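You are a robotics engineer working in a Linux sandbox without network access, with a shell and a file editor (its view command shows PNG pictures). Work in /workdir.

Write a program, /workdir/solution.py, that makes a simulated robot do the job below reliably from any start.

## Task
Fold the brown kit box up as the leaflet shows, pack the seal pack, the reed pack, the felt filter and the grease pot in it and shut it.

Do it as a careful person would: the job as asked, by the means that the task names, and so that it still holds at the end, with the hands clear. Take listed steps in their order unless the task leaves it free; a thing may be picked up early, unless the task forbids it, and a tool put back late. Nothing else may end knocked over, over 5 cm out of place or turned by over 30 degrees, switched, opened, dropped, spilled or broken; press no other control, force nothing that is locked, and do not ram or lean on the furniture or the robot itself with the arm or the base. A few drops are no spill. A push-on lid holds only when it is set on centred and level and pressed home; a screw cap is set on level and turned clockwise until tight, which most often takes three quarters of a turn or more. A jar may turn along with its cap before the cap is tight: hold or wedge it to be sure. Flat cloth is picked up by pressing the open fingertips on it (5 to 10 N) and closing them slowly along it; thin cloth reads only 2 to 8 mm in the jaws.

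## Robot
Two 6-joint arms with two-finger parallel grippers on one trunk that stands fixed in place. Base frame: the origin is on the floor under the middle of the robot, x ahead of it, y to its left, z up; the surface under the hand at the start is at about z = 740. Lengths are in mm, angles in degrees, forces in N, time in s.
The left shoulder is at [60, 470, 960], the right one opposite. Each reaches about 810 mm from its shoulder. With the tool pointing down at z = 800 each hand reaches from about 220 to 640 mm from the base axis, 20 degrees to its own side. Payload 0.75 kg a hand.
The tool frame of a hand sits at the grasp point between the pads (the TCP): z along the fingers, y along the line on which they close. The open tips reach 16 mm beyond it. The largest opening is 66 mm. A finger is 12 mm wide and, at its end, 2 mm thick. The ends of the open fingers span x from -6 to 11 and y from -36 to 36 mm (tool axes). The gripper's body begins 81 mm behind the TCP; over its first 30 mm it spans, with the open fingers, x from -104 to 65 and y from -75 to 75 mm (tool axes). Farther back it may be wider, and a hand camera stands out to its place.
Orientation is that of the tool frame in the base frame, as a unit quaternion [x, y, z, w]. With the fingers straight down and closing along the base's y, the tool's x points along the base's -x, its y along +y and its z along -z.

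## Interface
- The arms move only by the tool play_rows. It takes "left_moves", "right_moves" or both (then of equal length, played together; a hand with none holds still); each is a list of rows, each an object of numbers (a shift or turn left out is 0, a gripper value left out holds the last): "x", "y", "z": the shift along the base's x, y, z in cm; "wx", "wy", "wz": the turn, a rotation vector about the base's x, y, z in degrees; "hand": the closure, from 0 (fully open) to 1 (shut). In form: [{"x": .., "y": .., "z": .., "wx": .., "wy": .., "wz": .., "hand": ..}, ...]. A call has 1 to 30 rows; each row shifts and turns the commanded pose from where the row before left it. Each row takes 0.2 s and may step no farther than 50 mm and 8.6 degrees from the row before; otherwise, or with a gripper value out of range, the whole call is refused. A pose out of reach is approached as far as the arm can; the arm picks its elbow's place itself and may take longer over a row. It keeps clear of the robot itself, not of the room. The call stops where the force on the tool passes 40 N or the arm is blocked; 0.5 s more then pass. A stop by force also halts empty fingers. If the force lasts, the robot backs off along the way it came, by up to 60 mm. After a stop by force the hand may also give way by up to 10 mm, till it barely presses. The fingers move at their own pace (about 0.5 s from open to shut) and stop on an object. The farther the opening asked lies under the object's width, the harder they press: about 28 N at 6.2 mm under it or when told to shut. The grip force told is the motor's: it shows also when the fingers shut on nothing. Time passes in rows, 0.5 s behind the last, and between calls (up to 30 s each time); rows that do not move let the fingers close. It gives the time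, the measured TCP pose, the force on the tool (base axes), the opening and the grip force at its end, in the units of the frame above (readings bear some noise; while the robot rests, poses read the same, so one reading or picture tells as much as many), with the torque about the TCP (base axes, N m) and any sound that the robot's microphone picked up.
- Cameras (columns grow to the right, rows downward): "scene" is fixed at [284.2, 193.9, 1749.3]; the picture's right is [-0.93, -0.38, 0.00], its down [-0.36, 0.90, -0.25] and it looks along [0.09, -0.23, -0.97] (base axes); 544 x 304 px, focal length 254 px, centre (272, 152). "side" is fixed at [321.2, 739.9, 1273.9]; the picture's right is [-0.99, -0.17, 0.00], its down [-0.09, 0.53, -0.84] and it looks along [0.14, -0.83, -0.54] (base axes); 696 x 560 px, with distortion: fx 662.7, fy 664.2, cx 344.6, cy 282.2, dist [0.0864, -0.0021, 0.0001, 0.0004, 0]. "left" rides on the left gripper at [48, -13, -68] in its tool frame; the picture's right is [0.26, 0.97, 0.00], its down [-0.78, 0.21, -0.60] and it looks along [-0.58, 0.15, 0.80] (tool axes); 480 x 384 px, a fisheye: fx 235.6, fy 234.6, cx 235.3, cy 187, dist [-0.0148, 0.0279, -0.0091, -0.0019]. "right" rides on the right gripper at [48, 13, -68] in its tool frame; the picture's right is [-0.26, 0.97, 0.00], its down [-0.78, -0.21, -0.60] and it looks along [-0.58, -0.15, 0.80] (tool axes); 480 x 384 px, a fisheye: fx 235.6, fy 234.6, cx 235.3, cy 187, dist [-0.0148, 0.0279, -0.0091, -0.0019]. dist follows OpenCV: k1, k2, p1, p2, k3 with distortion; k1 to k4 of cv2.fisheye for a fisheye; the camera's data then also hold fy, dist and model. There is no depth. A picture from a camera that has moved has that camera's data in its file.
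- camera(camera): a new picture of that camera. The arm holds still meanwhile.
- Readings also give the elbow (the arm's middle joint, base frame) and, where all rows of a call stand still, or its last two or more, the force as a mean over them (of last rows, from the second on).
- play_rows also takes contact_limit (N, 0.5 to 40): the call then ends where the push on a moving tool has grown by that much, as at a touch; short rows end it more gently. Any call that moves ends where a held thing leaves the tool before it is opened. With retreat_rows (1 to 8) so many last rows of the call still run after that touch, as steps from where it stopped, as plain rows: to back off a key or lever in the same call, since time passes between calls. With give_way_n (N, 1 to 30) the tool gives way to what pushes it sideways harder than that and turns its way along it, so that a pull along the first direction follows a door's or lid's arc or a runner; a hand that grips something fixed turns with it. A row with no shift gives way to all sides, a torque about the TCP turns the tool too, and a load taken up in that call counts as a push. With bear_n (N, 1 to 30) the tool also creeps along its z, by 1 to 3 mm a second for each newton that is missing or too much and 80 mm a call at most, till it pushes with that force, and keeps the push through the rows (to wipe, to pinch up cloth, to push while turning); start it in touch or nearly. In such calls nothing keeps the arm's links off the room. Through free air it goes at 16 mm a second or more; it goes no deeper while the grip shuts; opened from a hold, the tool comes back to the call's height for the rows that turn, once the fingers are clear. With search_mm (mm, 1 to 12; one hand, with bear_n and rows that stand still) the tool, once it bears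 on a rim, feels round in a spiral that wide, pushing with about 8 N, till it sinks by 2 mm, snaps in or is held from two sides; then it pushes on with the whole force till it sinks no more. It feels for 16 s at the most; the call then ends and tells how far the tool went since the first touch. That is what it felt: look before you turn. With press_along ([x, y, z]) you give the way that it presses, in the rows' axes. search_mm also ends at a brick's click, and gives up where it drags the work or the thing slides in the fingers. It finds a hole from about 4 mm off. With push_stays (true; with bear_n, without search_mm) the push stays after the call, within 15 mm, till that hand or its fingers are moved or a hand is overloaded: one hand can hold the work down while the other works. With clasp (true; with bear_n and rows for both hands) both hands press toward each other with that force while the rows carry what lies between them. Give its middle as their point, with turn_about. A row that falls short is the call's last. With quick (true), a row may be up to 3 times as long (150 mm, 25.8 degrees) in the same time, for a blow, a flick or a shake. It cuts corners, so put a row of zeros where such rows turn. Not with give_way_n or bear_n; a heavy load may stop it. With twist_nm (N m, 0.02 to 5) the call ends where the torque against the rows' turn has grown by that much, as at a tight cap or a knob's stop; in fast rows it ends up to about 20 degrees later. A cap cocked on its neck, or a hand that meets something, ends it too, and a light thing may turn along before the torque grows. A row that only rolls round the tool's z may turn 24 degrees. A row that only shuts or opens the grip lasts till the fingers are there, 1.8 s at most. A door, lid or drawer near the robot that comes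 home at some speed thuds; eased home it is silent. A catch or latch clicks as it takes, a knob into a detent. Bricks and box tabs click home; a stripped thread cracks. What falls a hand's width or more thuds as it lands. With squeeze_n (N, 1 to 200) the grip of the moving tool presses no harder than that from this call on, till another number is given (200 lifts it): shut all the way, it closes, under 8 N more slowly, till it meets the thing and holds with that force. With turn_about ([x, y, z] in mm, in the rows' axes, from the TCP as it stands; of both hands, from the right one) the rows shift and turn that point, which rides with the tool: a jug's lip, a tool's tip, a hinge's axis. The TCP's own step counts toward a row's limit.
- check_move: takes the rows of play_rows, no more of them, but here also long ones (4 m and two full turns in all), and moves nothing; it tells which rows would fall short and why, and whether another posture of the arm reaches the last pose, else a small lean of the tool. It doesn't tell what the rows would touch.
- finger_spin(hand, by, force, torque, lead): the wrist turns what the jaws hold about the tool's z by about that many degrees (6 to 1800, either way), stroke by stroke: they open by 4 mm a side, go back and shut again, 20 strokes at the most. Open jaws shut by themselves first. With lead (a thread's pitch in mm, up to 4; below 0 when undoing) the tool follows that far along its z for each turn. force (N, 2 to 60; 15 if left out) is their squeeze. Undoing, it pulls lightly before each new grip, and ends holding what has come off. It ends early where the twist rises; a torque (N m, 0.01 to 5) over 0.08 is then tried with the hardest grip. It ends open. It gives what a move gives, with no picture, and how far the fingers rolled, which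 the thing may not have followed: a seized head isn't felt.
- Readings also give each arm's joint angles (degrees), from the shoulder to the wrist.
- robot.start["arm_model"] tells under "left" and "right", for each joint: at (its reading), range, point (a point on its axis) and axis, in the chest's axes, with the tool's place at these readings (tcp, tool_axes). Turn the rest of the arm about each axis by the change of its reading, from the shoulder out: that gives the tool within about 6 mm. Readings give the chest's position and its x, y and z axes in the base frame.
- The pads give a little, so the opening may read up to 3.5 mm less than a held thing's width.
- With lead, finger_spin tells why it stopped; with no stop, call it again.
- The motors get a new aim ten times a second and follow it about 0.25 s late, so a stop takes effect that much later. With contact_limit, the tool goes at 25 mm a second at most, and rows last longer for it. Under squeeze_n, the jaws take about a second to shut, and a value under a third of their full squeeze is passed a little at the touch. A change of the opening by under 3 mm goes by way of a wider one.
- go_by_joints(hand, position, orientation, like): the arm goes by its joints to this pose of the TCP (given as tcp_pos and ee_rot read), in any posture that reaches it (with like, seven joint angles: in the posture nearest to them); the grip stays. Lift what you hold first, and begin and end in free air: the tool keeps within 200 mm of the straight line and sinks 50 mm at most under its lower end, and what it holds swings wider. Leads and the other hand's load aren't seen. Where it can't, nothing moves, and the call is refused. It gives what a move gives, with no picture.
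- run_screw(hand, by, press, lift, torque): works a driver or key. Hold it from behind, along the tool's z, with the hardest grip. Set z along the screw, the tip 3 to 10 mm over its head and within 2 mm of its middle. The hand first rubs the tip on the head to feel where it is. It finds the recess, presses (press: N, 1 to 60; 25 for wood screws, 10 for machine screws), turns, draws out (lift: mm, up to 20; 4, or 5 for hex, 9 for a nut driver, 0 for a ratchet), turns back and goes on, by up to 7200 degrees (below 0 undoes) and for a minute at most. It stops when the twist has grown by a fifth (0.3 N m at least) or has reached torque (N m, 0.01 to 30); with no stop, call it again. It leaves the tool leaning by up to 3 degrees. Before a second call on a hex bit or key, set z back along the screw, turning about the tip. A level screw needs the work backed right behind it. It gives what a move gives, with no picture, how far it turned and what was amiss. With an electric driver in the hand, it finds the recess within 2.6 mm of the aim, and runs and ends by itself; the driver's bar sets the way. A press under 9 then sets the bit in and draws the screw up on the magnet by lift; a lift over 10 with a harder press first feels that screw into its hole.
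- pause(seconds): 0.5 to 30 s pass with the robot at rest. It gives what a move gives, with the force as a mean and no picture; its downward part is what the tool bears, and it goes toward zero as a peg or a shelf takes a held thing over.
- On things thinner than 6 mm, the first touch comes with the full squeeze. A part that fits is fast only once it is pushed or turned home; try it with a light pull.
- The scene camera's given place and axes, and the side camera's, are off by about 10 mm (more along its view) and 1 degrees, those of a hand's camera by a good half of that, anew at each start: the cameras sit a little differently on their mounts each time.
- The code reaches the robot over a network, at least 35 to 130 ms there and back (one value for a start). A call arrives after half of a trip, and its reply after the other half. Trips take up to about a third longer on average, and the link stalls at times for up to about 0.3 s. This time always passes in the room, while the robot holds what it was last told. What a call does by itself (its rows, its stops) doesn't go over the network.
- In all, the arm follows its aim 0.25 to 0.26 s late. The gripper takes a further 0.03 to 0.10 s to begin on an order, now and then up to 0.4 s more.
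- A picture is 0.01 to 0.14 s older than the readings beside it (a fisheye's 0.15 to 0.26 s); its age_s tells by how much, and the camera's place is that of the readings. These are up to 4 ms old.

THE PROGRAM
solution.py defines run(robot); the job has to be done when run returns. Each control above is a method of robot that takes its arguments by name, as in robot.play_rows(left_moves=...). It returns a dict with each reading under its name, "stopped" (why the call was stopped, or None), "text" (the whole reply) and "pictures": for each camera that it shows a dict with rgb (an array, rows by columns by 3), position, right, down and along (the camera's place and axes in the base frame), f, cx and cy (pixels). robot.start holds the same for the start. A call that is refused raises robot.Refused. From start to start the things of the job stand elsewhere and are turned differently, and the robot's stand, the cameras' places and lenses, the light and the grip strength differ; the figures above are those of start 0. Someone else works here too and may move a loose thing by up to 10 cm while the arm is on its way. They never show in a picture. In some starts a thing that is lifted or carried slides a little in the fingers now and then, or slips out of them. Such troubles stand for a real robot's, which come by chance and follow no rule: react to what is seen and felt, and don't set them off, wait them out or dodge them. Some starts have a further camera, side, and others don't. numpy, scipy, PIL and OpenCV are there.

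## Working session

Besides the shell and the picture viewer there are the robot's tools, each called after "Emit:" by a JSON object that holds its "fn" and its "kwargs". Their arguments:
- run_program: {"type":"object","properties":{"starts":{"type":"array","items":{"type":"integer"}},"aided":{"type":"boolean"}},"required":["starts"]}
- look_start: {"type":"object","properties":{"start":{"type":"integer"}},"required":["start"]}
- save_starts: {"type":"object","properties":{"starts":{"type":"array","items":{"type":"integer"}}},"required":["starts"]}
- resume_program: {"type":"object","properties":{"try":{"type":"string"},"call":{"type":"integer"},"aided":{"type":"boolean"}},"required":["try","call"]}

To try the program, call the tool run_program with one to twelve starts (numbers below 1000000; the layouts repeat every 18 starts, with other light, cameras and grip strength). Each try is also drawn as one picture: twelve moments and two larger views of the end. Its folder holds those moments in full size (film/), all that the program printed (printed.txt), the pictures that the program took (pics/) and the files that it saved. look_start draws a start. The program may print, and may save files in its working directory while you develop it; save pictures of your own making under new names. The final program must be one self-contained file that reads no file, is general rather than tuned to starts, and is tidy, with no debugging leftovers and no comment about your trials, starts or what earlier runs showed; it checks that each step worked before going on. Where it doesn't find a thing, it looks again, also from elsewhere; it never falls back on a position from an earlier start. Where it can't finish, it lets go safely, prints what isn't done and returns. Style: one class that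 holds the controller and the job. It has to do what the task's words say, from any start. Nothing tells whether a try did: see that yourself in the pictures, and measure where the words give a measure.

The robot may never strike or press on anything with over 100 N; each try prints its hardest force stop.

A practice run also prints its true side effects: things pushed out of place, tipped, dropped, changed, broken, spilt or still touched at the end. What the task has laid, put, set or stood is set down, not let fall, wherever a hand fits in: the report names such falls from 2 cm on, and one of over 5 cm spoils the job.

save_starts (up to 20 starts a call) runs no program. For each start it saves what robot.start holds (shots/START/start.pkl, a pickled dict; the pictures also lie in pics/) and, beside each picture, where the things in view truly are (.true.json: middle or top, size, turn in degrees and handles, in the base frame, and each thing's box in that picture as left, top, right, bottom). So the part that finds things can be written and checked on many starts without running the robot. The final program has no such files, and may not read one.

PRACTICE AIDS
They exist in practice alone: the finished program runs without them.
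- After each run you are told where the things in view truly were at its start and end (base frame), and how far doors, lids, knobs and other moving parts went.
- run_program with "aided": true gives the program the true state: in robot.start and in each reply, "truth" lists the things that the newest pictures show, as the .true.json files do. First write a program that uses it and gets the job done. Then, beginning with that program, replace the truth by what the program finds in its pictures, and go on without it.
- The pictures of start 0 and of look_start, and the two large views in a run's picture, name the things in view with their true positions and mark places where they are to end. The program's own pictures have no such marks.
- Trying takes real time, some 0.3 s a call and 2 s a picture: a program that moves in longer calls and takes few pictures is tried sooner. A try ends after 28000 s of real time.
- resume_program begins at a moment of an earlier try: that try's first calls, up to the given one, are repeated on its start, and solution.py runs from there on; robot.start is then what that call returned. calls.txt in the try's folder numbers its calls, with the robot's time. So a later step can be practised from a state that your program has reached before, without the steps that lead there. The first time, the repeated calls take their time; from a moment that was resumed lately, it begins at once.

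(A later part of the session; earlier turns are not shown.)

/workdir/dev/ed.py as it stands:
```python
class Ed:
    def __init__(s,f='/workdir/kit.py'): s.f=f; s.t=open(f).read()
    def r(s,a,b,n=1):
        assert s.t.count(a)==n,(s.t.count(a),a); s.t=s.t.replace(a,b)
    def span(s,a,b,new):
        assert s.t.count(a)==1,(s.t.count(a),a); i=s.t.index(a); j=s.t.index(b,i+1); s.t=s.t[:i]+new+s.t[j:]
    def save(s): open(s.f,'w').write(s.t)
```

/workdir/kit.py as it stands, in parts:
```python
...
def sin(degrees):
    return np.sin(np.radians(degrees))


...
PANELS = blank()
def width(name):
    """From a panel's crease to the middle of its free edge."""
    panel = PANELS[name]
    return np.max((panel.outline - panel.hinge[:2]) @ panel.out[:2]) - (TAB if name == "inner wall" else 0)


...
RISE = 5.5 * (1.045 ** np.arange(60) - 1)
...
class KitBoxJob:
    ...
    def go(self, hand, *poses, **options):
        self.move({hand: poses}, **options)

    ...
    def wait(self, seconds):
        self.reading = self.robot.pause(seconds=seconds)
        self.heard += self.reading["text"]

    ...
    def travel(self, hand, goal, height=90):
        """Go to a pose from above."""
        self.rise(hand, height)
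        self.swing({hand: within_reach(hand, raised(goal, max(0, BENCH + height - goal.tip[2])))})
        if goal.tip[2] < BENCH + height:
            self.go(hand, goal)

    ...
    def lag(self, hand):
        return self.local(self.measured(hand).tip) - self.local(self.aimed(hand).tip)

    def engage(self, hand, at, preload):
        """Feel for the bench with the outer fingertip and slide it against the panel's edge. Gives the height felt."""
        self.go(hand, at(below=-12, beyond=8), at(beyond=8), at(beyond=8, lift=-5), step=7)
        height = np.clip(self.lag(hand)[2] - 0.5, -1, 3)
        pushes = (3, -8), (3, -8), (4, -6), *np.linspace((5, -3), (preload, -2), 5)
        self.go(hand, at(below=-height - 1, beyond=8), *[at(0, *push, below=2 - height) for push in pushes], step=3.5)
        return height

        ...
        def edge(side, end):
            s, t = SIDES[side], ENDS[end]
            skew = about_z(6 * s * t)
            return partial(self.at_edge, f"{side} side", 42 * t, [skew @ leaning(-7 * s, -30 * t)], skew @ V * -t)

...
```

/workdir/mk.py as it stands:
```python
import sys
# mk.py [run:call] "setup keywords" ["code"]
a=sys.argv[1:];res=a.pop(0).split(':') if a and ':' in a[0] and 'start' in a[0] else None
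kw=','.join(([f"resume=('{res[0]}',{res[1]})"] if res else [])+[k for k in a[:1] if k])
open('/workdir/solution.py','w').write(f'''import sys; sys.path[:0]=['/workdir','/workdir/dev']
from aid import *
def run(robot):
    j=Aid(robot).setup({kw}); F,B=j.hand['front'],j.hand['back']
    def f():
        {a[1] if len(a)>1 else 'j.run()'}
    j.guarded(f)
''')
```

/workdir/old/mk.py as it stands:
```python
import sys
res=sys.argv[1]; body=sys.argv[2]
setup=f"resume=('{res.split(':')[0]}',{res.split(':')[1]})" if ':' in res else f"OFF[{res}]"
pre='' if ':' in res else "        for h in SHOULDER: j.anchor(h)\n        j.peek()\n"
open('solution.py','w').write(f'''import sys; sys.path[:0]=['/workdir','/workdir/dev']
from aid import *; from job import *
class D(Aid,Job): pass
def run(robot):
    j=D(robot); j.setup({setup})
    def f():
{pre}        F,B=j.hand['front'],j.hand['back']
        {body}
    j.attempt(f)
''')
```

Emit:
{"fn": "resume_program", "kwargs": {"try": "085_start104", "call": 433, "aided": true}}

```text
start 104: the program ran to its end; ended at 984 s after 7 calls; force stops 0; side effects: kit box lid is still touched; picture: runs/089_start104/film.png
truly, at the start (base frame, mm): brown kit box middle [461.0, -44.0, 741.0], turned 0.0 degrees; seal pack middle [652.0, 192.0, 750.0], turned 137.0 degrees; brown kit box inside top [461.0, -42.0, 743.0], turned 0.0 degrees; reed pack middle [373.0, 323.0, 749.0], turned -170.0 degrees; felt filter middle [489.0, -421.0, 750.0], turned -141.0 degrees; grease pot middle [291.0, -277.0, 750.0], turned -31.0 degrees; brown kit box left front ear middle [343.0, -152.0, 741.0], turned to -0.0 degrees (shut 90.0, open 0.0); brown kit box inner wall middle [462.0, -211.0, 741.0], turned to -0.0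 degrees (shut 90.0, open 0.0); brown kit box wall top middle [461.0, -182.0, 741.0], turned to -0.0 degrees (shut 90.0, open 0.0); brown kit box front wall middle [461.0, -152.0, 741.0], turned to -0.0 degrees (shut 90.0, open 0.0); brown kit box left side middle [343.0, -44.0, 741.0], turned to 0.0 degrees (shut 90.0, open 0.0); brown kit box left lid wing middle [353.0, 171.0, 741.0], turned to 0.0 degrees (shut 90.0, open 0.0); brown kit box left back ear middle [343.0, 63.0, 741.0], turned to 0.0 degrees (shut 90.0, open 0.0); brown kit box right front ear middle [579.0, -151.0, 741.0], turned to -0.0 degrees (shut 90.0, open 0.0); brown kit box lid middle [461.0, 167.0, 741.0], turned to 0.0 degrees (shut 90.0, open 0.0); brown kit box back wall middle [461.0, 64.0, 741.0], turned to -0.0 degrees (shut 90.0, open 0.0)
truly, at the end (base frame, mm): brown kit box middle [424.0, -62.0, 742.0], turned 0.0 degrees; seal pack middle [580.0, 353.0, 750.0], turned 137.0 degrees; brown kit box inside top [424.0, -60.0, 743.0], turned 0.0 degrees; reed pack middle [324.0, 369.0, 749.0], turned -170.0 degrees; felt filter middle [489.0, -421.0, 750.0], turned -141.0 degrees; grease pot middle [326.0, -337.0, 750.0], turned -30.0 degrees; brown kit box lid middle [423.0, 150.0, 741.0], turned to 0.1 degrees (shut 90.0, open 0.0); brown kit box lid flap middle [422.0, 248.0, 746.0], turned to 11.5 degrees (shut 90.0, open 0.0); brown kit box back wall middle [423.0, 47.0, 741.0], turned to -0.1 degrees (shut 90.0, open 0.0); brown kit box right lid wing middle [507.0, 154.0, 762.0], turned to 97.8 degrees (shut 90.0, open 0.0); brown kit box left lid wing middle [337.0, 153.0, 762.0], turned to 95.3 degrees (shut 90.0, open 0.0); brown kit box right back ear middle [485.0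, 20.0, 767.0], turned to 84.9 degrees (shut 90.0, open 0.0); brown kit box left back ear middle [362.0, 18.0, 767.0], turned to 86.9 degrees (shut 90.0, open 0.0); brown kit box right side middle [515.0, -61.0, 768.0], turned to 91.3 degrees (shut 90.0, open 0.0); brown kit box left side middle [333.0, -62.0, 768.0], turned to 91.3 degrees (shut 90.0, open 0.0); brown kit box inner wall middle [425.0, -136.0, 768.0], turned to 87.8 degrees (shut 90.0, open 0.0)
truly, parts that move: brown kit box left front ear turns from 90 (shut) to 0 (open) degrees: -0 at the start, -0 to -0 on the way, -0 at the end; brown kit box inner wall turns from 90 (shut) to 0 (open) degrees: -0 at the start, -0 to 87.8 on the way, 87.8 at the end; brown kit box wall top turns from 90 (shut) to 0 (open) degrees: -0 at the start, -0 to -0 on the way, -0 at the end; brown kit box front wall turns from 90 (shut) to 0 (open) degrees: -0 at the start, -0 to -0 on the way, -0 at the end; brown kit box left side turns from 90 (shut) to 0 (open) degrees: 0 at the start, 0 to 91.3 on the way, 91.3 at the end; brown kit box left lid wing turns from 90 (shut) to 0 (open) degrees: 0 at the start, 0 to 95.3 on the way, 95.3 at the end; brown kit box left back ear turns from 90 (shut) to 0 (open) degrees: 0 at the start, 0 to 87 on the way, 86.9 at the end; brown kit box right front ear turns from 90 (shut) to 0 (open) degrees: -0 at the start, -0 to -0 on the way, -0 at the end
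```

```bash
cd /workdir && ./R . 130
```

```text
#434 engage:870 B [-2 309 6] e [-2.3 1 -0.2] f [2 -0 3] g66.0
#435 engage:873 B [-1 300 5] e [-0.8 1.4 1.6] f [-10 16 7] g66.0
#437 - B [0 292 30] e [0.3 -1.5 3.1] f [-4 21 2] g66.0
 A 25 30 33.8 [424 -61 0]
#439 - B [-0 311 31] e [-0.4 0.1 1.4] f [9 -5 -5] g66.0
 rest 11.5
@ end 440 984.2 1
```

```bash
cd /workdir && python3 - <<'E'
import sys; sys.path.insert(0,'dev')
from ed import Ed
e=Ed()
e.span("    def engage(self, hand, at, preload):","    def fold_up",'''    def engage(self, hand, at):
        """Feel for the bench with the outer fingertip and slide it against the panel's edge. Gives the height felt."""
        self.go(hand, at(below=-12, beyond=8), at(beyond=8), at(beyond=8, lift=-5), step=7)
        height = np.clip(self.lag(hand)[2] - 0.5 + max(self.reading[f"{hand}_wrist_force"][2] - 12, 0) / 6, -1, 3)
        weight = 0.6 if at(strut=1).push[0] > 0.5 else 1  # pushed away from the robot, the tip tends to jam on the bench
        pushes = (3, 8), (3, 8), (4, 6), *np.linspace((5, 3), (13, 2), 5)
        self.go(hand, at(below=-height - 1, beyond=8),
                *[at(0, strut, -down * weight, 2 * weight - height) for strut, down in pushes], step=3.5)
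        return height

    def prise(self, hand, name, at, upto, strut):
        """Break a flat panel's crease by lifting its edge with the friction of the fingertip.

        Where that has slipped off before, it presses harder and gives the crease time to yield.
        """
        at, strut = partial(at, beyond=-2), strut + min(4 * self.slips[name], 10)
        self.travel(hand, at(below=-25, beyond=8))
        height = self.engage(hand, at)
        way = [at(a, np.interp(a, [0, 3], [13, strut]), min(5, a / 2), -height) for a in np.degrees(RISE / width(name)) if a < upto]
        self.go(hand, *way[:20], step=9)
        if self.slips[name]:
            self.wait(15)
        self.go(hand, *way[20:], step=9)
        self.slips[name] += self.lag(hand) @ PANELS[name].out < -strut / 2
        self.go(hand, at(upto, strut / 2), at(upto), at(below=-width(name) * sin(upto), beyond=10))

''')
e.r("prised=30, preload=16):","prised=30, strut=18):")
e.r("self.prise(hand, name, at, prised, preload)\n            self.engage(hand, at, 13)","self.prise(hand, name, at, prised, strut)\n            self.engage(hand, at)")
e.r(''', dwell=20,
                         preload=16 if side == "far" else 13)''',", dwell=20, strut=16)")
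e.r("upto=125, press=7, dwell=1)","upto=125, press=7, dwell=1, strut=23)")
e.r("from collections import namedtuple","from collections import Counter, namedtuple")
e.r('''        self.places, self.heard, self.carrying = {}, "", None''','''        self.places, self.heard, self.carrying, self.slips = {}, "", None, Counter()''')
e.save()
E
python3 -c "
from kit import *
for n in ('flap','near wing','far side','inner wall'):
    A=np.degrees(RISE/width(n)); print(n,A[19],(A<30).sum())
"; python3 mk.py "peeks=('prise',)"
```

```text
flap 9.098053378008748 38
near wing 9.158707067195476 38
far side 7.77626071743012 41
inner wall 7.880340688791517 41
```

Emit:
{"fn": "run_program", "kwargs": {"starts": [104,100,107,109,112,113,114,115,116,117,123,126], "aided": true}}

```text
start 104: the program ran to its end; ended at 1378 s after 603 calls; force stops 0; side effects: none; picture: runs/090_start104/film.png
truly, at the start (base frame, mm): brown kit box middle [461.0, -44.0, 741.0], turned 0.0 degrees; seal pack middle [652.0, 192.0, 750.0], turned 137.0 degrees; brown kit box inside top [461.0, -42.0, 743.0], turned 0.0 degrees; reed pack middle [373.0, 323.0, 749.0], turned -170.0 degrees; felt filter middle [489.0, -421.0, 750.0], turned -141.0 degrees; grease pot middle [291.0, -277.0, 750.0], turned -31.0 degrees; brown kit box left front ear middle [343.0, -152.0, 741.0], turned to -0.0 degrees (shut 90.0, open 0.0); brown kit box inner wall middle [462.0, -211.0, 741.0], turned to -0.0 degrees (shut 90.0, open 0.0); brown kit box wall top middle [461.0, -182.0, 741.0], turned to -0.0 degrees (shut 90.0, open 0.0); brown kit box front wall middle [461.0, -152.0, 741.0], turned to -0.0 degrees (shut 90.0, open 0.0); brown kit box left side middle [343.0, -44.0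, 741.0], turned to 0.0 degrees (shut 90.0, open 0.0); brown kit box left lid wing middle [353.0, 171.0, 741.0], turned to 0.0 degrees (shut 90.0, open 0.0); brown kit box left back ear middle [343.0, 63.0, 741.0], turned to 0.0 degrees (shut 90.0, open 0.0); brown kit box right front ear middle [579.0, -151.0, 741.0], turned to -0.0 degrees (shut 90.0, open 0.0); brown kit box lid middle [461.0, 167.0, 741.0], turned to 0.0 degrees (shut 90.0, open 0.0); brown kit box back wall middle [461.0, 64.0, 741.0], turned to -0.0 degrees (shut 90.0, open 0.0)
truly, at the end (base frame, mm): brown kit box middle [429.0, -63.0, 741.0], turned -1.0 degrees; seal pack middle [400.0, -85.0, 753.0], turned -92.0 degrees; brown kit box inside top [429.0, -61.0, 743.0], turned -1.0 degrees; reed pack middle [468.0, -88.0, 752.0], turned -91.0 degrees; felt filter middle [469.0, -22.0, 753.0], turned -52.0 degrees; grease pot middle [409.0, -22.0, 753.0], turned 59.0 degrees; brown kit box wall top middle [427.0, -142.0, 794.0], turned to 93.6 degrees (shut 90.0, open 0.0); brown kit box left front ear middle [365.0, -140.0, 768.0], turned to 89.6 degrees (shut 90.0, open 0.0); brown kit box front wall middle [427.0, -145.0, 768.0], turned to 89.5 degrees (shut 90.0, open 0.0); brown kit box inner wall middle [427.0, -138.0, 768.0], turned to 85.6 degrees (shut 90.0, open 0.0); brown kit box lid flap middle [427.0, -133.0, 769.0], turned to 86.1 degrees (shut 90.0, open 0.0); brown kit box right front ear middle [489.0, -143.0, 768.0], turned to 89.6 degrees (shut 90.0, open 0.0)
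truly, parts that move: brown kit box left front ear turns from 90 (shut) to 0 (open) degrees: -0 at the start, -58.4 to 142.1 on the way, 89.6 at the end; brown kit box inner wall turns from 90 (shut) to 0 (open) degrees: -0 at the start, -0 to 110 on the way, 85.6 at the end; brown kit box wall top turns from 90 (shut) to 0 (open) degrees: -0 at the start, -0 to 97.2 on the way, 93.6 at the end; brown kit box front wall turns from 90 (shut) to 0 (open) degrees: -0 at the start, -0.4 to 91 on the way, 89.5 at the end; brown kit box left side turns from 90 (shut) to 0 (open) degrees: 0 at the start, 0 to 154.7 on the way, 91 at the end; brown kit box left lid wing turns from 90 (shut) to 0 (open) degrees: 0 at the start, 0 to 163 on the way, 94 at the end; brown kit box left back ear turns from 90 (shut) to 0 (open) degrees: 0 at the start, -58.3 to 145.8 on the way, 89.5 at the end; brown kit box right front ear turns from 90 (shut) to 0 (open) degrees: -0 at the start, -64.1 to 147 on the way, 89.6 at the end

start 100: the program ran to its end; ended at 1355 s after 574 calls; force stops 0; side effects: none; picture: runs/090_start100/film.png
truly, at the start (base frame, mm): brown kit box middle [428.0, -29.0, 741.0], turned 24.0 degrees; seal pack middle [417.0, 460.0, 750.0], turned 147.0 degrees; brown kit box inside top [428.0, -28.0, 743.0], turned 24.0 degrees; reed pack middle [291.0, 384.0, 749.0], turned -127.0 degrees; felt filter middle [620.0, -365.0, 750.0], turned -68.0 degrees; grease pot middle [550.0, -355.0, 750.0], turned -17.0 degrees; brown kit box left front ear middle [365.0, -176.0, 741.0], turned to -0.0 degrees (shut 90.0, open 0.0); brown kit box front wall middle [473.0, -128.0, 741.0], turned to -0.0 degrees (shut 90.0, open 0.0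); brown kit box wall top middle [485.0, -155.0, 741.0], turned to -0.0 degrees (shut 90.0, open 0.0); brown kit box lid middle [342.0, 164.0, 741.0], turned to 0.0 degrees (shut 90.0, open 0.0); brown kit box left side middle [321.0, -78.0, 741.0], turned to 0.0 degrees (shut 90.0, open 0.0); brown kit box inner wall middle [497.0, -182.0, 741.0], turned to -0.0 degrees (shut 90.0, open 0.0); brown kit box right lid wing middle [439.0, 211.0, 741.0], turned to 0.0 degrees (shut 90.0, open 0.0); brown kit box lid flap middle [302.0, 253.0, 741.0], turned to 0.0 degrees (shut 90.0, open 0.0); brown kit box back wall middle [384.0, 70.0, 741.0], turned to -0.0 degrees (shut 90.0, open 0.0); brown kit box right back ear middle [492.0, 117.0, 741.0], turned to 0.0 degrees (shut 90.0, open 0.0)
truly, at the end (base frame, mm): brown kit box middle [443.0, -64.0, 741.0], turned 0.0 degrees; seal pack middle [414.0, -87.0, 753.0], turned -90.0 degrees; brown kit box inside top [443.0, -63.0, 743.0], turned 0.0 degrees; reed pack middle [482.0, -87.0, 752.0], turned -91.0 degrees; felt filter middle [481.0, -22.0, 753.0], turned 21.0 degrees; grease pot middle [421.0, -23.0, 753.0], turned 72.0 degrees; brown kit box wall top middle [443.0, -143.0, 794.0], turned to 94.2 degrees (shut 90.0, open 0.0); brown kit box left front ear middle [382.0, -143.0, 768.0], turned to 89.6 degrees (shut 90.0, open 0.0); brown kit box front wall middle [443.0, -146.0, 768.0], turned to 89.5 degrees (shut 90.0, open 0.0); brown kit box inner wall middle [443.0, -139.0, 768.0], turned to 85.1 degrees (shut 90.0, open 0.0); brown kit box lid flap middle [443.0, -135.0, 774.0], turned to 87.7 degrees (shut 90.0, open 0.0); brown kit box right front ear middle [505.0, -143.0, 768.0], turned to 89.6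 degrees (shut 90.0, open 0.0); brown kit box left side middle [352.0, -65.0, 768.0], turned to 90.7 degrees (shut 90.0, open 0.0); brown kit box left lid wing middle [358.0, -61.0, 775.0], turned to 94.1 degrees (shut 90.0, open 0.0)
truly, parts that move: brown kit box left front ear turns from 90 (shut) to 0 (open) degrees: -0 at the start, -62 to 145.8 on the way, 89.6 at the end; brown kit box front wall turns from 90 (shut) to 0 (open) degrees: -0 at the start, -0.3 to 90.8 on the way, 89.5 at the end; brown kit box wall top turns from 90 (shut) to 0 (open) degrees: -0 at the start, -1.3 to 97.8 on the way, 94.2 at the end; brown kit box lid turns from 90 (shut) to 0 (open) degrees: 0 at the start, -1 to 92 on the way, 91.9 at the end; brown kit box left side turns from 90 (shut) to 0 (open) degrees: 0 at the start, 0 to 155.8 on the way, 90.7 at the end; brown kit box inner wall turns from 90 (shut) to 0 (open) degrees: -0 at the start, -0 to 109.2 on the way, 85.1 at the end; brown kit box right lid wing turns from 90 (shut) to 0 (open) degrees: 0 at the start, 0 to 167.1 on the way, 99.8 at the end; brown kit box lid flap turns from 90 (shut) to 0 (open) degrees: 0 at the start, 0 to 128.5 on the way, 87.7 at the end

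start 107: the program ran to its end; ended at 1407 s after 611 calls; force stops 0; side effects: none; picture: runs/090_start107/film.png
truly, at the start (base frame, mm): brown kit box middle [489.0, 47.0, 741.0], turned -12.0 degrees; seal pack middle [544.0, 427.0, 750.0], turned -100.0 degrees; brown kit box inside top [490.0, 49.0, 743.0], turned -12.0 degrees; reed pack middle [349.0, 318.0, 749.0], turned -174.0 degrees; felt filter middle [566.0, -299.0, 750.0], turned -101.0 degrees; grease pot middle [319.0, -215.0, 750.0], turned -9.0 degrees; brown kit box left back ear middle [396.0, 177.0, 741.0], turned to 0.0 degrees (shut 90.0, open 0.0); brown kit box left front ear middle [351.0, -33.0, 741.0], turned to -0.0 degrees (shut 90.0, open 0.0); brown kit box left lid wing middle [429.0, 279.0, 741.0], turned to 0.0 degrees (shut 90.0, open 0.0); brown kit box left side middle [374.0, 72.0, 741.0], turned to 0.0 degrees (shut 90.0, open 0.0); brown kit box back wall middle [512.0, 153.0, 741.0], turned to -0.0 degrees (shut 90.0, open 0.0); brown kit box inner wall middle [454.0, -117.0, 741.0], turned to -0.0 degrees (shut 90.0, open 0.0); brown kit box lid middle [533.0, 254.0, 741.0], turned to 0.0 degrees (shut 90.0, open 0.0); brown kit box wall top middle [460.0, -88.0, 741.0], turned to -0.0 degrees (shut 90.0, open 0.0); brown kit box front wall middle [467.0, -59.0, 741.0], turned to -0.0 degrees (shut 90.0, open 0.0); brown kit box lid flap middle [554.0, 350.0, 741.0], turned to 0.0 degrees (shut 90.0, open 0.0)
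truly, at the end (base frame, mm): brown kit box middle [437.0, -67.0, 741.0], turned -1.0 degrees; seal pack middle [405.0, -95.0, 753.0], turned -88.0 degrees; brown kit box inside top [437.0, -65.0, 743.0], turned -1.0 degrees; reed pack middle [473.0, -94.0, 752.0], turned -91.0 degrees; felt filter middle [478.0, -29.0, 753.0], turned -13.0 degrees; grease pot middle [417.0, -31.0, 753.0], turned 81.0 degrees; brown kit box wall top middle [436.0, -145.0, 794.0], turned to 93.9 degrees (shut 90.0, open 0.0); brown kit box left front ear middle [374.0, -144.0, 768.0], turned to 89.6 degrees (shut 90.0, open 0.0); brown kit box front wall middle [436.0, -149.0, 768.0], turned to 89.5 degrees (shut 90.0, open 0.0); brown kit box inner wall middle [436.0, -142.0, 768.0], turned to 85.3 degrees (shut 90.0, open 0.0); brown kit box lid flap middle [436.0, -137.0, 773.0], turned to 87.4 degrees (shut 90.0, open 0.0); brown kit box right front ear middle [498.0, -147.0, 768.0], turned to 89.6 degrees (shut 90.0, open 0.0)
truly, parts that move: brown kit box left back ear turns from 90 (shut) to 0 (open) degrees: 0 at the start, -48.3 to 145.9 on the way, 89.5 at the end; brown kit box left front ear turns from 90 (shut) to 0 (open) degrees: -0 at the start, -48.4 to 141.5 on the way, 89.6 at the end; brown kit box left lid wing turns from 90 (shut) to 0 (open) degrees: 0 at the start, 0 to 162 on the way, 93.8 at the end; brown kit box left side turns from 90 (shut) to 0 (open) degrees: 0 at the start, 0 to 151.8 on the way, 90.8 at the end; brown kit box back wall turns from 90 (shut) to 0 (open) degrees: -0 at the start, -0.5 to 90.5 on the way, 87.6 at the end; brown kit box inner wall turns from 90 (shut) to 0 (open) degrees: -0 at the start, -0 to 110 on the way, 85.3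 at the end; brown kit box lid turns from 90 (shut) to 0 (open) degrees: 0 at the start, -0.8 to 92.3 on the way, 92.3 at the end; brown kit box wall top turns from 90 (shut) to 0 (open) degrees: -0 at the start, -0 to 97.1 on the way, 93.9 at the end

start 109: the program ran to its end; ended at 1420 s after 604 calls; force stops 0; side effects: none; picture: runs/090_start109/film.png
truly, at the start (base frame, mm): brown kit box middle [398.0, -40.0, 741.0], turned -22.0 degrees; seal pack middle [467.0, 407.0, 750.0], turned -3.0 degrees; brown kit box inside top [398.0, -38.0, 743.0], turned -22.0 degrees; reed pack middle [596.0, 326.0, 749.0], turned 60.0 degrees; felt filter middle [548.0, -276.0, 750.0], turned -87.0 degrees; grease pot middle [426.0, -414.0, 750.0], turned 105.0 degrees; brown kit box left lid wing middle [379.0, 200.0, 741.0], turned to 0.0 degrees (shut 90.0, open 0.0); brown kit box left back ear middle [329.0, 105.0, 741.0], turned to 0.0 degrees (shut 90.0, open 0.0); brown kit box lid middle [478.0, 156.0, 741.0], turned to 0.0 degrees (shut 90.0, open 0.0); brown kit box back wall middle [439.0, 61.0, 741.0], turned to -0.0 degrees (shut 90.0, open 0.0); brown kit box lid flap middle [515.0, 247.0, 741.0], turned to 0.0 degrees (shut 90.0, open 0.0); brown kit box left side middle [288.0, 5.0, 741.0], turned to 0.0 degrees (shut 90.0, open 0.0); brown kit box right lid wing middle [578.0, 118.0, 741.0], turned to 0.0 degrees (shut 90.0, open 0.0); brown kit box right back ear middle [548.0, 15.0, 741.0], turned to 0.0 degrees (shut 90.0, open 0.0); brown kit box left front ear middle [248.0, -94.0, 741.0], turned to -0.0 degrees (shut 90.0, open 0.0); brown kit box right side middle [507.0, -84.0, 741.0], turned to 0.0 degrees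 (shut 90.0, open 0.0)
truly, at the end (base frame, mm): brown kit box middle [430.0, -64.0, 741.0], turned -1.0 degrees; seal pack middle [401.0, -91.0, 753.0], turned 88.0 degrees; brown kit box inside top [430.0, -62.0, 743.0], turned -1.0 degrees; reed pack middle [467.0, -92.0, 752.0], turned 88.0 degrees; felt filter middle [472.0, -30.0, 753.0], turned 2.0 degrees; grease pot middle [410.0, -30.0, 753.0], turned -167.0 degrees; brown kit box wall top middle [429.0, -142.0, 794.0], turned to 94.0 degrees (shut 90.0, open 0.0); brown kit box left front ear middle [366.0, -141.0, 768.0], turned to 89.6 degrees (shut 90.0, open 0.0); brown kit box front wall middle [428.0, -145.0, 768.0], turned to 89.5 degrees (shut 90.0, open 0.0); brown kit box inner wall middle [429.0, -138.0, 768.0], turned to 85.3 degrees (shut 90.0, open 0.0); brown kit box lid flap middle [429.0, -134.0, 773.0], turned to 87.4 degrees (shut 90.0, open 0.0); brown kit box right front ear middle [491.0, -143.0, 768.0], turned to 89.6 degrees (shut 90.0, open 0.0)
truly, parts that move: brown kit box left lid wing turns from 90 (shut) to 0 (open) degrees: 0 at the start, 0 to 163.9 on the way, 93.7 at the end; brown kit box left back ear turns from 90 (shut) to 0 (open) degrees: 0 at the start, -49.4 to 148.5 on the way, 89.5 at the end; brown kit box lid turns from 90 (shut) to 0 (open) degrees: 0 at the start, -1.1 to 92.6 on the way, 92.3 at the end; brown kit box back wall turns from 90 (shut) to 0 (open) degrees: -0 at the start, -1 to 90.5 on the way, 87.6 at the end; brown kit box lid flap turns from 90 (shut) to 0 (open) degrees: 0 at the start, 0 to 127.6 on the way, 87.4 at the end; brown kit box left side turns from 90 (shut) to 0 (open) degrees: 0 at the start, 0 to 152.1 on the way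, 89.7 at the end; brown kit box right lid wing turns from 90 (shut) to 0 (open) degrees: 0 at the start, 0 to 165.1 on the way, 98.3 at the end; brown kit box right back ear turns from 90 (shut) to 0 (open) degrees: 0 at the start, -69.8 to 144.8 on the way, 89.5 at the end

start 112: the program ran to its end; ended at 1386 s after 600 calls; force stops 0; side effects: none; picture: runs/090_start112/film.png
truly, at the start (base frame, mm): brown kit box middle [447.0, -84.0, 741.0], turned -6.0 degrees; seal pack middle [585.0, 364.0, 750.0], turned 155.0 degrees; brown kit box inside top [447.0, -82.0, 743.0], turned -6.0 degrees; reed pack middle [652.0, 276.0, 749.0], turned 4.0 degrees; felt filter middle [620.0, -360.0, 750.0], turned 171.0 degrees; grease pot middle [415.0, -458.0, 750.0], turned 122.0 degrees; brown kit box inner wall middle [428.0, -250.0, 741.0], turned to -0.0 degrees (shut 90.0, open 0.0); brown kit box wall top middle [431.0, -221.0, 741.0], turned to -0.0 degrees (shut 90.0, open 0.0); brown kit box front wall middle [435.0, -191.0, 741.0], turned to -0.0 degrees (shut 90.0, open 0.0); brown kit box left front ear middle [318.0, -178.0, 741.0], turned to -0.0 degrees (shut 90.0, open 0.0); brown kit box left lid wing middle [364.0, 141.0, 741.0], turned to 0.0 degrees (shut 90.0, open 0.0); brown kit box left back ear middle [341.0, 36.0, 741.0], turned to 0.0 degrees (shut 90.0, open 0.0); brown kit box right front ear middle [552.0, -204.0, 741.0], turned to -0.0 degrees (shut 90.0, open 0.0); brown kit box lid middle [470.0, 126.0, 741.0], turned to 0.0 degrees (shut 90.0, open 0.0); brown kit box back wall middle [459.0, 24.0, 741.0], turned to -0.0 degrees (shut 90.0, open 0.0); brown kit box left side middle [329.0, -71.0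, 741.0], turned to 0.0 degrees (shut 90.0, open 0.0)
truly, at the end (base frame, mm): brown kit box middle [435.0, -67.0, 741.0], turned 0.0 degrees; seal pack middle [404.0, -92.0, 753.0], turned -90.0 degrees; brown kit box inside top [435.0, -66.0, 743.0], turned 0.0 degrees; reed pack middle [472.0, -91.0, 752.0], turned 90.0 degrees; felt filter middle [477.0, -27.0, 753.0], turned -100.0 degrees; grease pot middle [413.0, -31.0, 753.0], turned -143.0 degrees; brown kit box wall top middle [434.0, -146.0, 794.0], turned to 93.5 degrees (shut 90.0, open 0.0); brown kit box left front ear middle [372.0, -145.0, 768.0], turned to 89.6 degrees (shut 90.0, open 0.0); brown kit box front wall middle [434.0, -149.0, 768.0], turned to 89.5 degrees (shut 90.0, open 0.0); brown kit box inner wall middle [434.0, -142.0, 768.0], turned to 85.8 degrees (shut 90.0, open 0.0); brown kit box lid flap middle [434.0, -138.0, 768.0], turned to 85.9 degrees (shut 90.0, open 0.0); brown kit box right front ear middle [497.0, -146.0, 768.0], turned to 89.6 degrees (shut 90.0, open 0.0)
truly, parts that move: brown kit box inner wall turns from 90 (shut) to 0 (open) degrees: -0 at the start, -0 to 109.4 on the way, 85.8 at the end; brown kit box wall top turns from 90 (shut) to 0 (open) degrees: -0 at the start, -0.8 to 97.2 on the way, 93.5 at the end; brown kit box front wall turns from 90 (shut) to 0 (open) degrees: -0 at the start, -0.7 to 91 on the way, 89.5 at the end; brown kit box left front ear turns from 90 (shut) to 0 (open) degrees: -0 at the start, -62 to 143.5 on the way, 89.6 at the end; brown kit box left lid wing turns from 90 (shut) to 0 (open) degrees: 0 at the start, 0 to 160.2 on the way, 93.7 at the end; brown kit box left back ear turns from 90 (shut) to 0 (open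) degrees: 0 at the start, -62 to 145.5 on the way, 89.5 at the end; brown kit box right front ear turns from 90 (shut) to 0 (open) degrees: -0 at the start, -63.5 to 144 on the way, 89.6 at the end; brown kit box lid turns from 90 (shut) to 0 (open) degrees: 0 at the start, -0.9 to 93.9 on the way, 93.9 at the end

start 113: the program ran to its end; ended at 1360 s after 586 calls; force stops 0; side effects: none; picture: runs/090_start113/film.png
truly, at the start (base frame, mm): brown kit box middle [411.0, -28.0, 741.0], turned -20.0 degrees; seal pack middle [407.0, 456.0, 750.0], turned -9.0 degrees; brown kit box inside top [412.0, -26.0, 743.0], turned -20.0 degrees; reed pack middle [360.0, 333.0, 749.0], turned 130.0 degrees; felt filter middle [503.0, -375.0, 750.0], turned -106.0 degrees; grease pot middle [436.0, -301.0, 750.0], turned 111.0 degrees; brown kit box wall top middle [363.0, -157.0, 741.0], turned to -0.0 degrees (shut 90.0, open 0.0); brown kit box front wall middle [373.0, -129.0, 741.0], turned to -0.0 degrees (shut 90.0, open 0.0); brown kit box inner wall middle [352.0, -185.0, 741.0], turned to -0.0 degrees (shut 90.0, open 0.0); brown kit box left back ear middle [338.0, 114.0, 741.0], turned to 0.0 degrees (shut 90.0, open 0.0); brown kit box left front ear middle [263.0, -87.0, 741.0], turned to -0.0 degrees (shut 90.0, open 0.0); brown kit box left lid wing middle [385.0, 211.0, 741.0], turned to 0.0 degrees (shut 90.0, open 0.0); brown kit box left side middle [300.0, 14.0, 741.0], turned to 0.0 degrees (shut 90.0, open 0.0); brown kit box back wall middle [449.0, 74.0, 741.0], turned to -0.0 degrees (shut 90.0, open 0.0); brown kit box right front ear middle [484.0, -170.0, 741.0], turned to -0.0 degrees (shut 90.0, open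 0.0); brown kit box lid middle [485.0, 170.0, 741.0], turned to 0.0 degrees (shut 90.0, open 0.0)
truly, at the end (base frame, mm): brown kit box middle [435.0, -62.0, 741.0], turned -1.0 degrees; seal pack middle [406.0, -90.0, 753.0], turned 89.0 degrees; brown kit box inside top [435.0, -61.0, 743.0], turned -1.0 degrees; reed pack middle [473.0, -91.0, 752.0], turned -91.0 degrees; felt filter middle [477.0, -23.0, 753.0], turned -17.0 degrees; grease pot middle [415.0, -25.0, 753.0], turned -162.0 degrees; brown kit box wall top middle [434.0, -141.0, 794.0], turned to 93.8 degrees (shut 90.0, open 0.0); brown kit box left front ear middle [372.0, -139.0, 768.0], turned to 89.6 degrees (shut 90.0, open 0.0); brown kit box front wall middle [434.0, -144.0, 768.0], turned to 89.5 degrees (shut 90.0, open 0.0); brown kit box inner wall middle [434.0, -137.0, 768.0], turned to 85.4 degrees (shut 90.0, open 0.0); brown kit box lid flap middle [434.0, -132.0, 772.0], turned to 87.3 degrees (shut 90.0, open 0.0); brown kit box right front ear middle [496.0, -142.0, 768.0], turned to 89.6 degrees (shut 90.0, open 0.0)
truly, parts that move: brown kit box wall top turns from 90 (shut) to 0 (open) degrees: -0 at the start, -0.8 to 97 on the way, 93.8 at the end; brown kit box front wall turns from 90 (shut) to 0 (open) degrees: -0 at the start, -0.5 to 91 on the way, 89.5 at the end; brown kit box inner wall turns from 90 (shut) to 0 (open) degrees: -0 at the start, -0 to 109.3 on the way, 85.4 at the end; brown kit box left back ear turns from 90 (shut) to 0 (open) degrees: 0 at the start, -60.9 to 145 on the way, 89.5 at the end; brown kit box left front ear turns from 90 (shut) to 0 (open) degrees: -0 at the start, -61 to 146.4 on the way, 89.6 at the end; brown kit box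 left lid wing turns from 90 (shut) to 0 (open) degrees: 0 at the start, 0 to 162.6 on the way, 93.4 at the end; brown kit box left side turns from 90 (shut) to 0 (open) degrees: 0 at the start, 0 to 155.5 on the way, 90.8 at the end; brown kit box back wall turns from 90 (shut) to 0 (open) degrees: -0 at the start, -0.4 to 90.5 on the way, 87.7 at the end

start 114: the program ran to its end; ended at 1368 s after 575 calls; force stops 0; side effects: none; picture: runs/090_start114/film.png
truly, at the start (base frame, mm): brown kit box middle [435.0, 17.0, 741.0], turned -9.0 degrees; seal pack middle [593.0, 388.0, 750.0], turned 161.0 degrees; brown kit box inside top [436.0, 19.0, 743.0], turned -9.0 degrees; reed pack middle [331.0, 405.0, 749.0], turned 2.0 degrees; felt filter middle [650.0, -237.0, 750.0], turned 84.0 degrees; grease pot middle [589.0, -352.0, 750.0], turned -14.0 degrees; brown kit box left front ear middle [303.0, -72.0, 741.0], turned to -0.0 degrees (shut 90.0, open 0.0); brown kit box front wall middle [419.0, -90.0, 741.0], turned to -0.0 degrees (shut 90.0, open 0.0); brown kit box wall top middle [415.0, -120.0, 741.0], turned to -0.0 degrees (shut 90.0, open 0.0); brown kit box inner wall middle [410.0, -149.0, 741.0], turned to -0.0 degrees (shut 90.0, open 0.0); brown kit box left side middle [319.0, 35.0, 741.0], turned to 0.0 degrees (shut 90.0, open 0.0); brown kit box left back ear middle [335.0, 141.0, 741.0], turned to 0.0 degrees (shut 90.0, open 0.0); brown kit box right front ear middle [536.0, -107.0, 741.0], turned to -0.0 degrees (shut 90.0, open 0.0); brown kit box left lid wing middle [361.0, 245.0, 741.0], turned to 0.0 degrees (shut 90.0, open 0.0); brown kit box right side middle [552.0, -1.0, 741.0], turned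 to 0.0 degrees (shut 90.0, open 0.0); brown kit box back wall middle [452.0, 124.0, 741.0], turned to -0.0 degrees (shut 90.0, open 0.0)
truly, at the end (base frame, mm): brown kit box middle [421.0, -67.0, 741.0], turned -1.0 degrees; seal pack middle [391.0, -91.0, 753.0], turned -90.0 degrees; brown kit box inside top [421.0, -65.0, 743.0], turned -1.0 degrees; reed pack middle [458.0, -92.0, 752.0], turned 89.0 degrees; felt filter middle [464.0, -27.0, 753.0], turned -156.0 degrees; grease pot middle [402.0, -29.0, 753.0], turned 75.0 degrees; brown kit box wall top middle [420.0, -145.0, 794.0], turned to 93.1 degrees (shut 90.0, open 0.0); brown kit box left front ear middle [358.0, -145.0, 767.0], turned to 89.6 degrees (shut 90.0, open 0.0); brown kit box front wall middle [420.0, -149.0, 768.0], turned to 89.5 degrees (shut 90.0, open 0.0); brown kit box inner wall middle [420.0, -142.0, 768.0], turned to 86.1 degrees (shut 90.0, open 0.0); brown kit box lid flap middle [420.0, -137.0, 771.0], turned to 87.0 degrees (shut 90.0, open 0.0); brown kit box right front ear middle [482.0, -146.0, 768.0], turned to 89.6 degrees (shut 90.0, open 0.0)
truly, parts that move: brown kit box left front ear turns from 90 (shut) to 0 (open) degrees: -0 at the start, -49.8 to 142.8 on the way, 89.6 at the end; brown kit box front wall turns from 90 (shut) to 0 (open) degrees: -0 at the start, -0.3 to 90.8 on the way, 89.5 at the end; brown kit box wall top turns from 90 (shut) to 0 (open) degrees: -0 at the start, -0 to 96.8 on the way, 93.1 at the end; brown kit box inner wall turns from 90 (shut) to 0 (open) degrees: -0 at the start, -0 to 110.2 on the way, 86.1 at the end; brown kit box left side turns from 90 (shut) to 0 (open) degrees: 0 at the start, 0 to 152.2 on the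 way, 91.2 at the end; brown kit box left back ear turns from 90 (shut) to 0 (open) degrees: 0 at the start, -49.7 to 146.6 on the way, 89.5 at the end; brown kit box right front ear turns from 90 (shut) to 0 (open) degrees: -0 at the start, -64.9 to 145.9 on the way, 89.6 at the end; brown kit box left lid wing turns from 90 (shut) to 0 (open) degrees: 0 at the start, 0 to 160.4 on the way, 94.2 at the end

start 115: the program ran to its end; ended at 1421 s after 615 calls; force stops 0; side effects: none; picture: runs/090_start115/film.png
truly, at the start (base frame, mm): brown kit box middle [435.0, -75.0, 741.0], turned 10.0 degrees; seal pack middle [564.0, 282.0, 750.0], turned 82.0 degrees; brown kit box inside top [435.0, -73.0, 743.0], turned 10.0 degrees; reed pack middle [446.0, 356.0, 749.0], turned -64.0 degrees; felt filter middle [305.0, -371.0, 750.0], turned -73.0 degrees; grease pot middle [277.0, -253.0, 750.0], turned -39.0 degrees; brown kit box lid middle [396.0, 133.0, 741.0], turned to 0.0 degrees (shut 90.0, open 0.0); brown kit box lid flap middle [379.0, 230.0, 741.0], turned to 0.0 degrees (shut 90.0, open 0.0); brown kit box left lid wing middle [290.0, 117.0, 741.0], turned to 0.0 degrees (shut 90.0, open 0.0); brown kit box right lid wing middle [501.0, 156.0, 741.0], turned to 0.0 degrees (shut 90.0, open 0.0); brown kit box back wall middle [415.0, 32.0, 741.0], turned to -0.0 degrees (shut 90.0, open 0.0); brown kit box wall top middle [460.0, -211.0, 741.0], turned to -0.0 degrees (shut 90.0, open 0.0); brown kit box left front ear middle [338.0, -202.0, 741.0], turned to -0.0 degrees (shut 90.0, open 0.0); brown kit box inner wall middle [465.0, -240.0, 741.0], turned to -0.0 degrees (shut 90.0, open 0.0); brown kit box front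 wall middle [455.0, -181.0, 741.0], turned to -0.0 degrees (shut 90.0, open 0.0); brown kit box left back ear middle [299.0, 10.0, 741.0], turned to 0.0 degrees (shut 90.0, open 0.0)
truly, at the end (base frame, mm): brown kit box middle [428.0, -71.0, 741.0], turned -1.0 degrees; seal pack middle [400.0, -91.0, 753.0], turned 88.0 degrees; brown kit box inside top [428.0, -69.0, 743.0], turned -1.0 degrees; reed pack middle [469.0, -92.0, 752.0], turned 89.0 degrees; felt filter middle [468.0, -33.0, 753.0], turned 16.0 degrees; grease pot middle [408.0, -33.0, 753.0], turned 49.0 degrees; brown kit box wall top middle [426.0, -149.0, 794.0], turned to 93.9 degrees (shut 90.0, open 0.0); brown kit box left front ear middle [364.0, -148.0, 768.0], turned to 89.6 degrees (shut 90.0, open 0.0); brown kit box front wall middle [426.0, -152.0, 768.0], turned to 89.5 degrees (shut 90.0, open 0.0); brown kit box inner wall middle [426.0, -145.0, 768.0], turned to 85.3 degrees (shut 90.0, open 0.0); brown kit box lid flap middle [426.0, -141.0, 770.0], turned to 86.4 degrees (shut 90.0, open 0.0); brown kit box right front ear middle [488.0, -150.0, 768.0], turned to 89.6 degrees (shut 90.0, open 0.0)
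truly, parts that move: brown kit box lid turns from 90 (shut) to 0 (open) degrees: 0 at the start, -1 to 93.6 on the way, 93.4 at the end; brown kit box lid flap turns from 90 (shut) to 0 (open) degrees: 0 at the start, 0 to 125 on the way, 86.4 at the end; brown kit box left lid wing turns from 90 (shut) to 0 (open) degrees: 0 at the start, 0 to 159.4 on the way, 93.9 at the end; brown kit box right lid wing turns from 90 (shut) to 0 (open) degrees: 0 at the start, 0 to 162.4 on the way, 96.7 at the end; brown kit box back wall turns from 90 (shut) to 0 (open) degrees: -0 at the start, -0.6 to 90.5 on the way, 87.7 at the end; brown kit box wall top turns from 90 (shut) to 0 (open) degrees: -0 at the start, -0 to 96.8 on the way, 93.9 at the end; brown kit box left front ear turns from 90 (shut) to 0 (open) degrees: -0 at the start, -46.8 to 142.4 on the way, 89.6 at the end; brown kit box inner wall turns from 90 (shut) to 0 (open) degrees: -0 at the start, -0 to 109.9 on the way, 85.3 at the end

start 116: the program ran to its end; ended at 1427 s after 605 calls; force stops 0; side effects: none; picture: runs/090_start116/film.png
truly, at the start (base frame, mm): brown kit box middle [449.0, -10.0, 741.0], turned -5.0 degrees; seal pack middle [693.0, 309.0, 750.0], turned 128.0 degrees; brown kit box inside top [450.0, -8.0, 743.0], turned -5.0 degrees; reed pack middle [278.0, 417.0, 749.0], turned 49.0 degrees; felt filter middle [444.0, -274.0, 750.0], turned 49.0 degrees; grease pot middle [439.0, -389.0, 750.0], turned 123.0 degrees; brown kit box wall top middle [436.0, -148.0, 741.0], turned to -0.0 degrees (shut 90.0, open 0.0); brown kit box inner wall middle [434.0, -177.0, 741.0], turned to -0.0 degrees (shut 90.0, open 0.0); brown kit box front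 wall middle [439.0, -118.0, 741.0], turned to -0.0 degrees (shut 90.0, open 0.0); brown kit box left front ear middle [322.0, -106.0, 741.0], turned to -0.0 degrees (shut 90.0, open 0.0); brown kit box left lid wing middle [362.0, 214.0, 741.0], turned to 0.0 degrees (shut 90.0, open 0.0); brown kit box lid middle [469.0, 200.0, 741.0], turned to 0.0 degrees (shut 90.0, open 0.0); brown kit box left side middle [332.0, 1.0, 741.0], turned to 0.0 degrees (shut 90.0, open 0.0); brown kit box left back ear middle [342.0, 108.0, 741.0], turned to 0.0 degrees (shut 90.0, open 0.0); brown kit box right front ear middle [557.0, -128.0, 741.0], turned to -0.0 degrees (shut 90.0, open 0.0); brown kit box lid flap middle [478.0, 298.0, 741.0], turned to 0.0 degrees (shut 90.0, open 0.0)
truly, at the end (base frame, mm): brown kit box middle [432.0, -64.0, 741.0], turned 0.0 degrees; seal pack middle [404.0, -89.0, 753.0], turned -90.0 degrees; brown kit box inside top [432.0, -63.0, 743.0], turned 0.0 degrees; reed pack middle [474.0, -88.0, 752.0], turned 90.0 degrees; felt filter middle [474.0, -23.0, 753.0], turned 140.0 degrees; grease pot middle [412.0, -29.0, 753.0], turned -147.0 degrees; brown kit box wall top middle [432.0, -143.0, 794.0], turned to 93.2 degrees (shut 90.0, open 0.0); brown kit box left front ear middle [371.0, -143.0, 767.0], turned to 89.6 degrees (shut 90.0, open 0.0); brown kit box front wall middle [432.0, -146.0, 768.0], turned to 89.5 degrees (shut 90.0, open 0.0); brown kit box inner wall middle [432.0, -139.0, 768.0], turned to 86.1 degrees (shut 90.0, open 0.0); brown kit box lid flap middle [432.0, -135.0, 770.0], turned to 86.6 degrees (shut 90.0, open 0.0); brown kit box right front ear middle [495.0, -143.0, 768.0], turned to 89.6 degrees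 (shut 90.0, open 0.0)
truly, parts that move: brown kit box wall top turns from 90 (shut) to 0 (open) degrees: -0 at the start, -1.4 to 96.4 on the way, 93.2 at the end; brown kit box inner wall turns from 90 (shut) to 0 (open) degrees: -0 at the start, -0 to 110.3 on the way, 86.1 at the end; brown kit box front wall turns from 90 (shut) to 0 (open) degrees: -0 at the start, -0.8 to 90.5 on the way, 89.5 at the end; brown kit box left front ear turns from 90 (shut) to 0 (open) degrees: -0 at the start, -47.7 to 142.5 on the way, 89.6 at the end; brown kit box left lid wing turns from 90 (shut) to 0 (open) degrees: 0 at the start, 0 to 159.2 on the way, 93.8 at the end; brown kit box lid turns from 90 (shut) to 0 (open) degrees: 0 at the start, -1 to 93.1 on the way, 93.1 at the end; brown kit box left side turns from 90 (shut) to 0 (open) degrees: 0 at the start, 0 to 151.6 on the way, 91.2 at the end; brown kit box left back ear turns from 90 (shut) to 0 (open) degrees: 0 at the start, -47.6 to 148.9 on the way, 89.5 at the end

start 117: the program ran to its end; ended at 1320 s after 551 calls; force stops 0; side effects: none; picture: runs/090_start117/film.png
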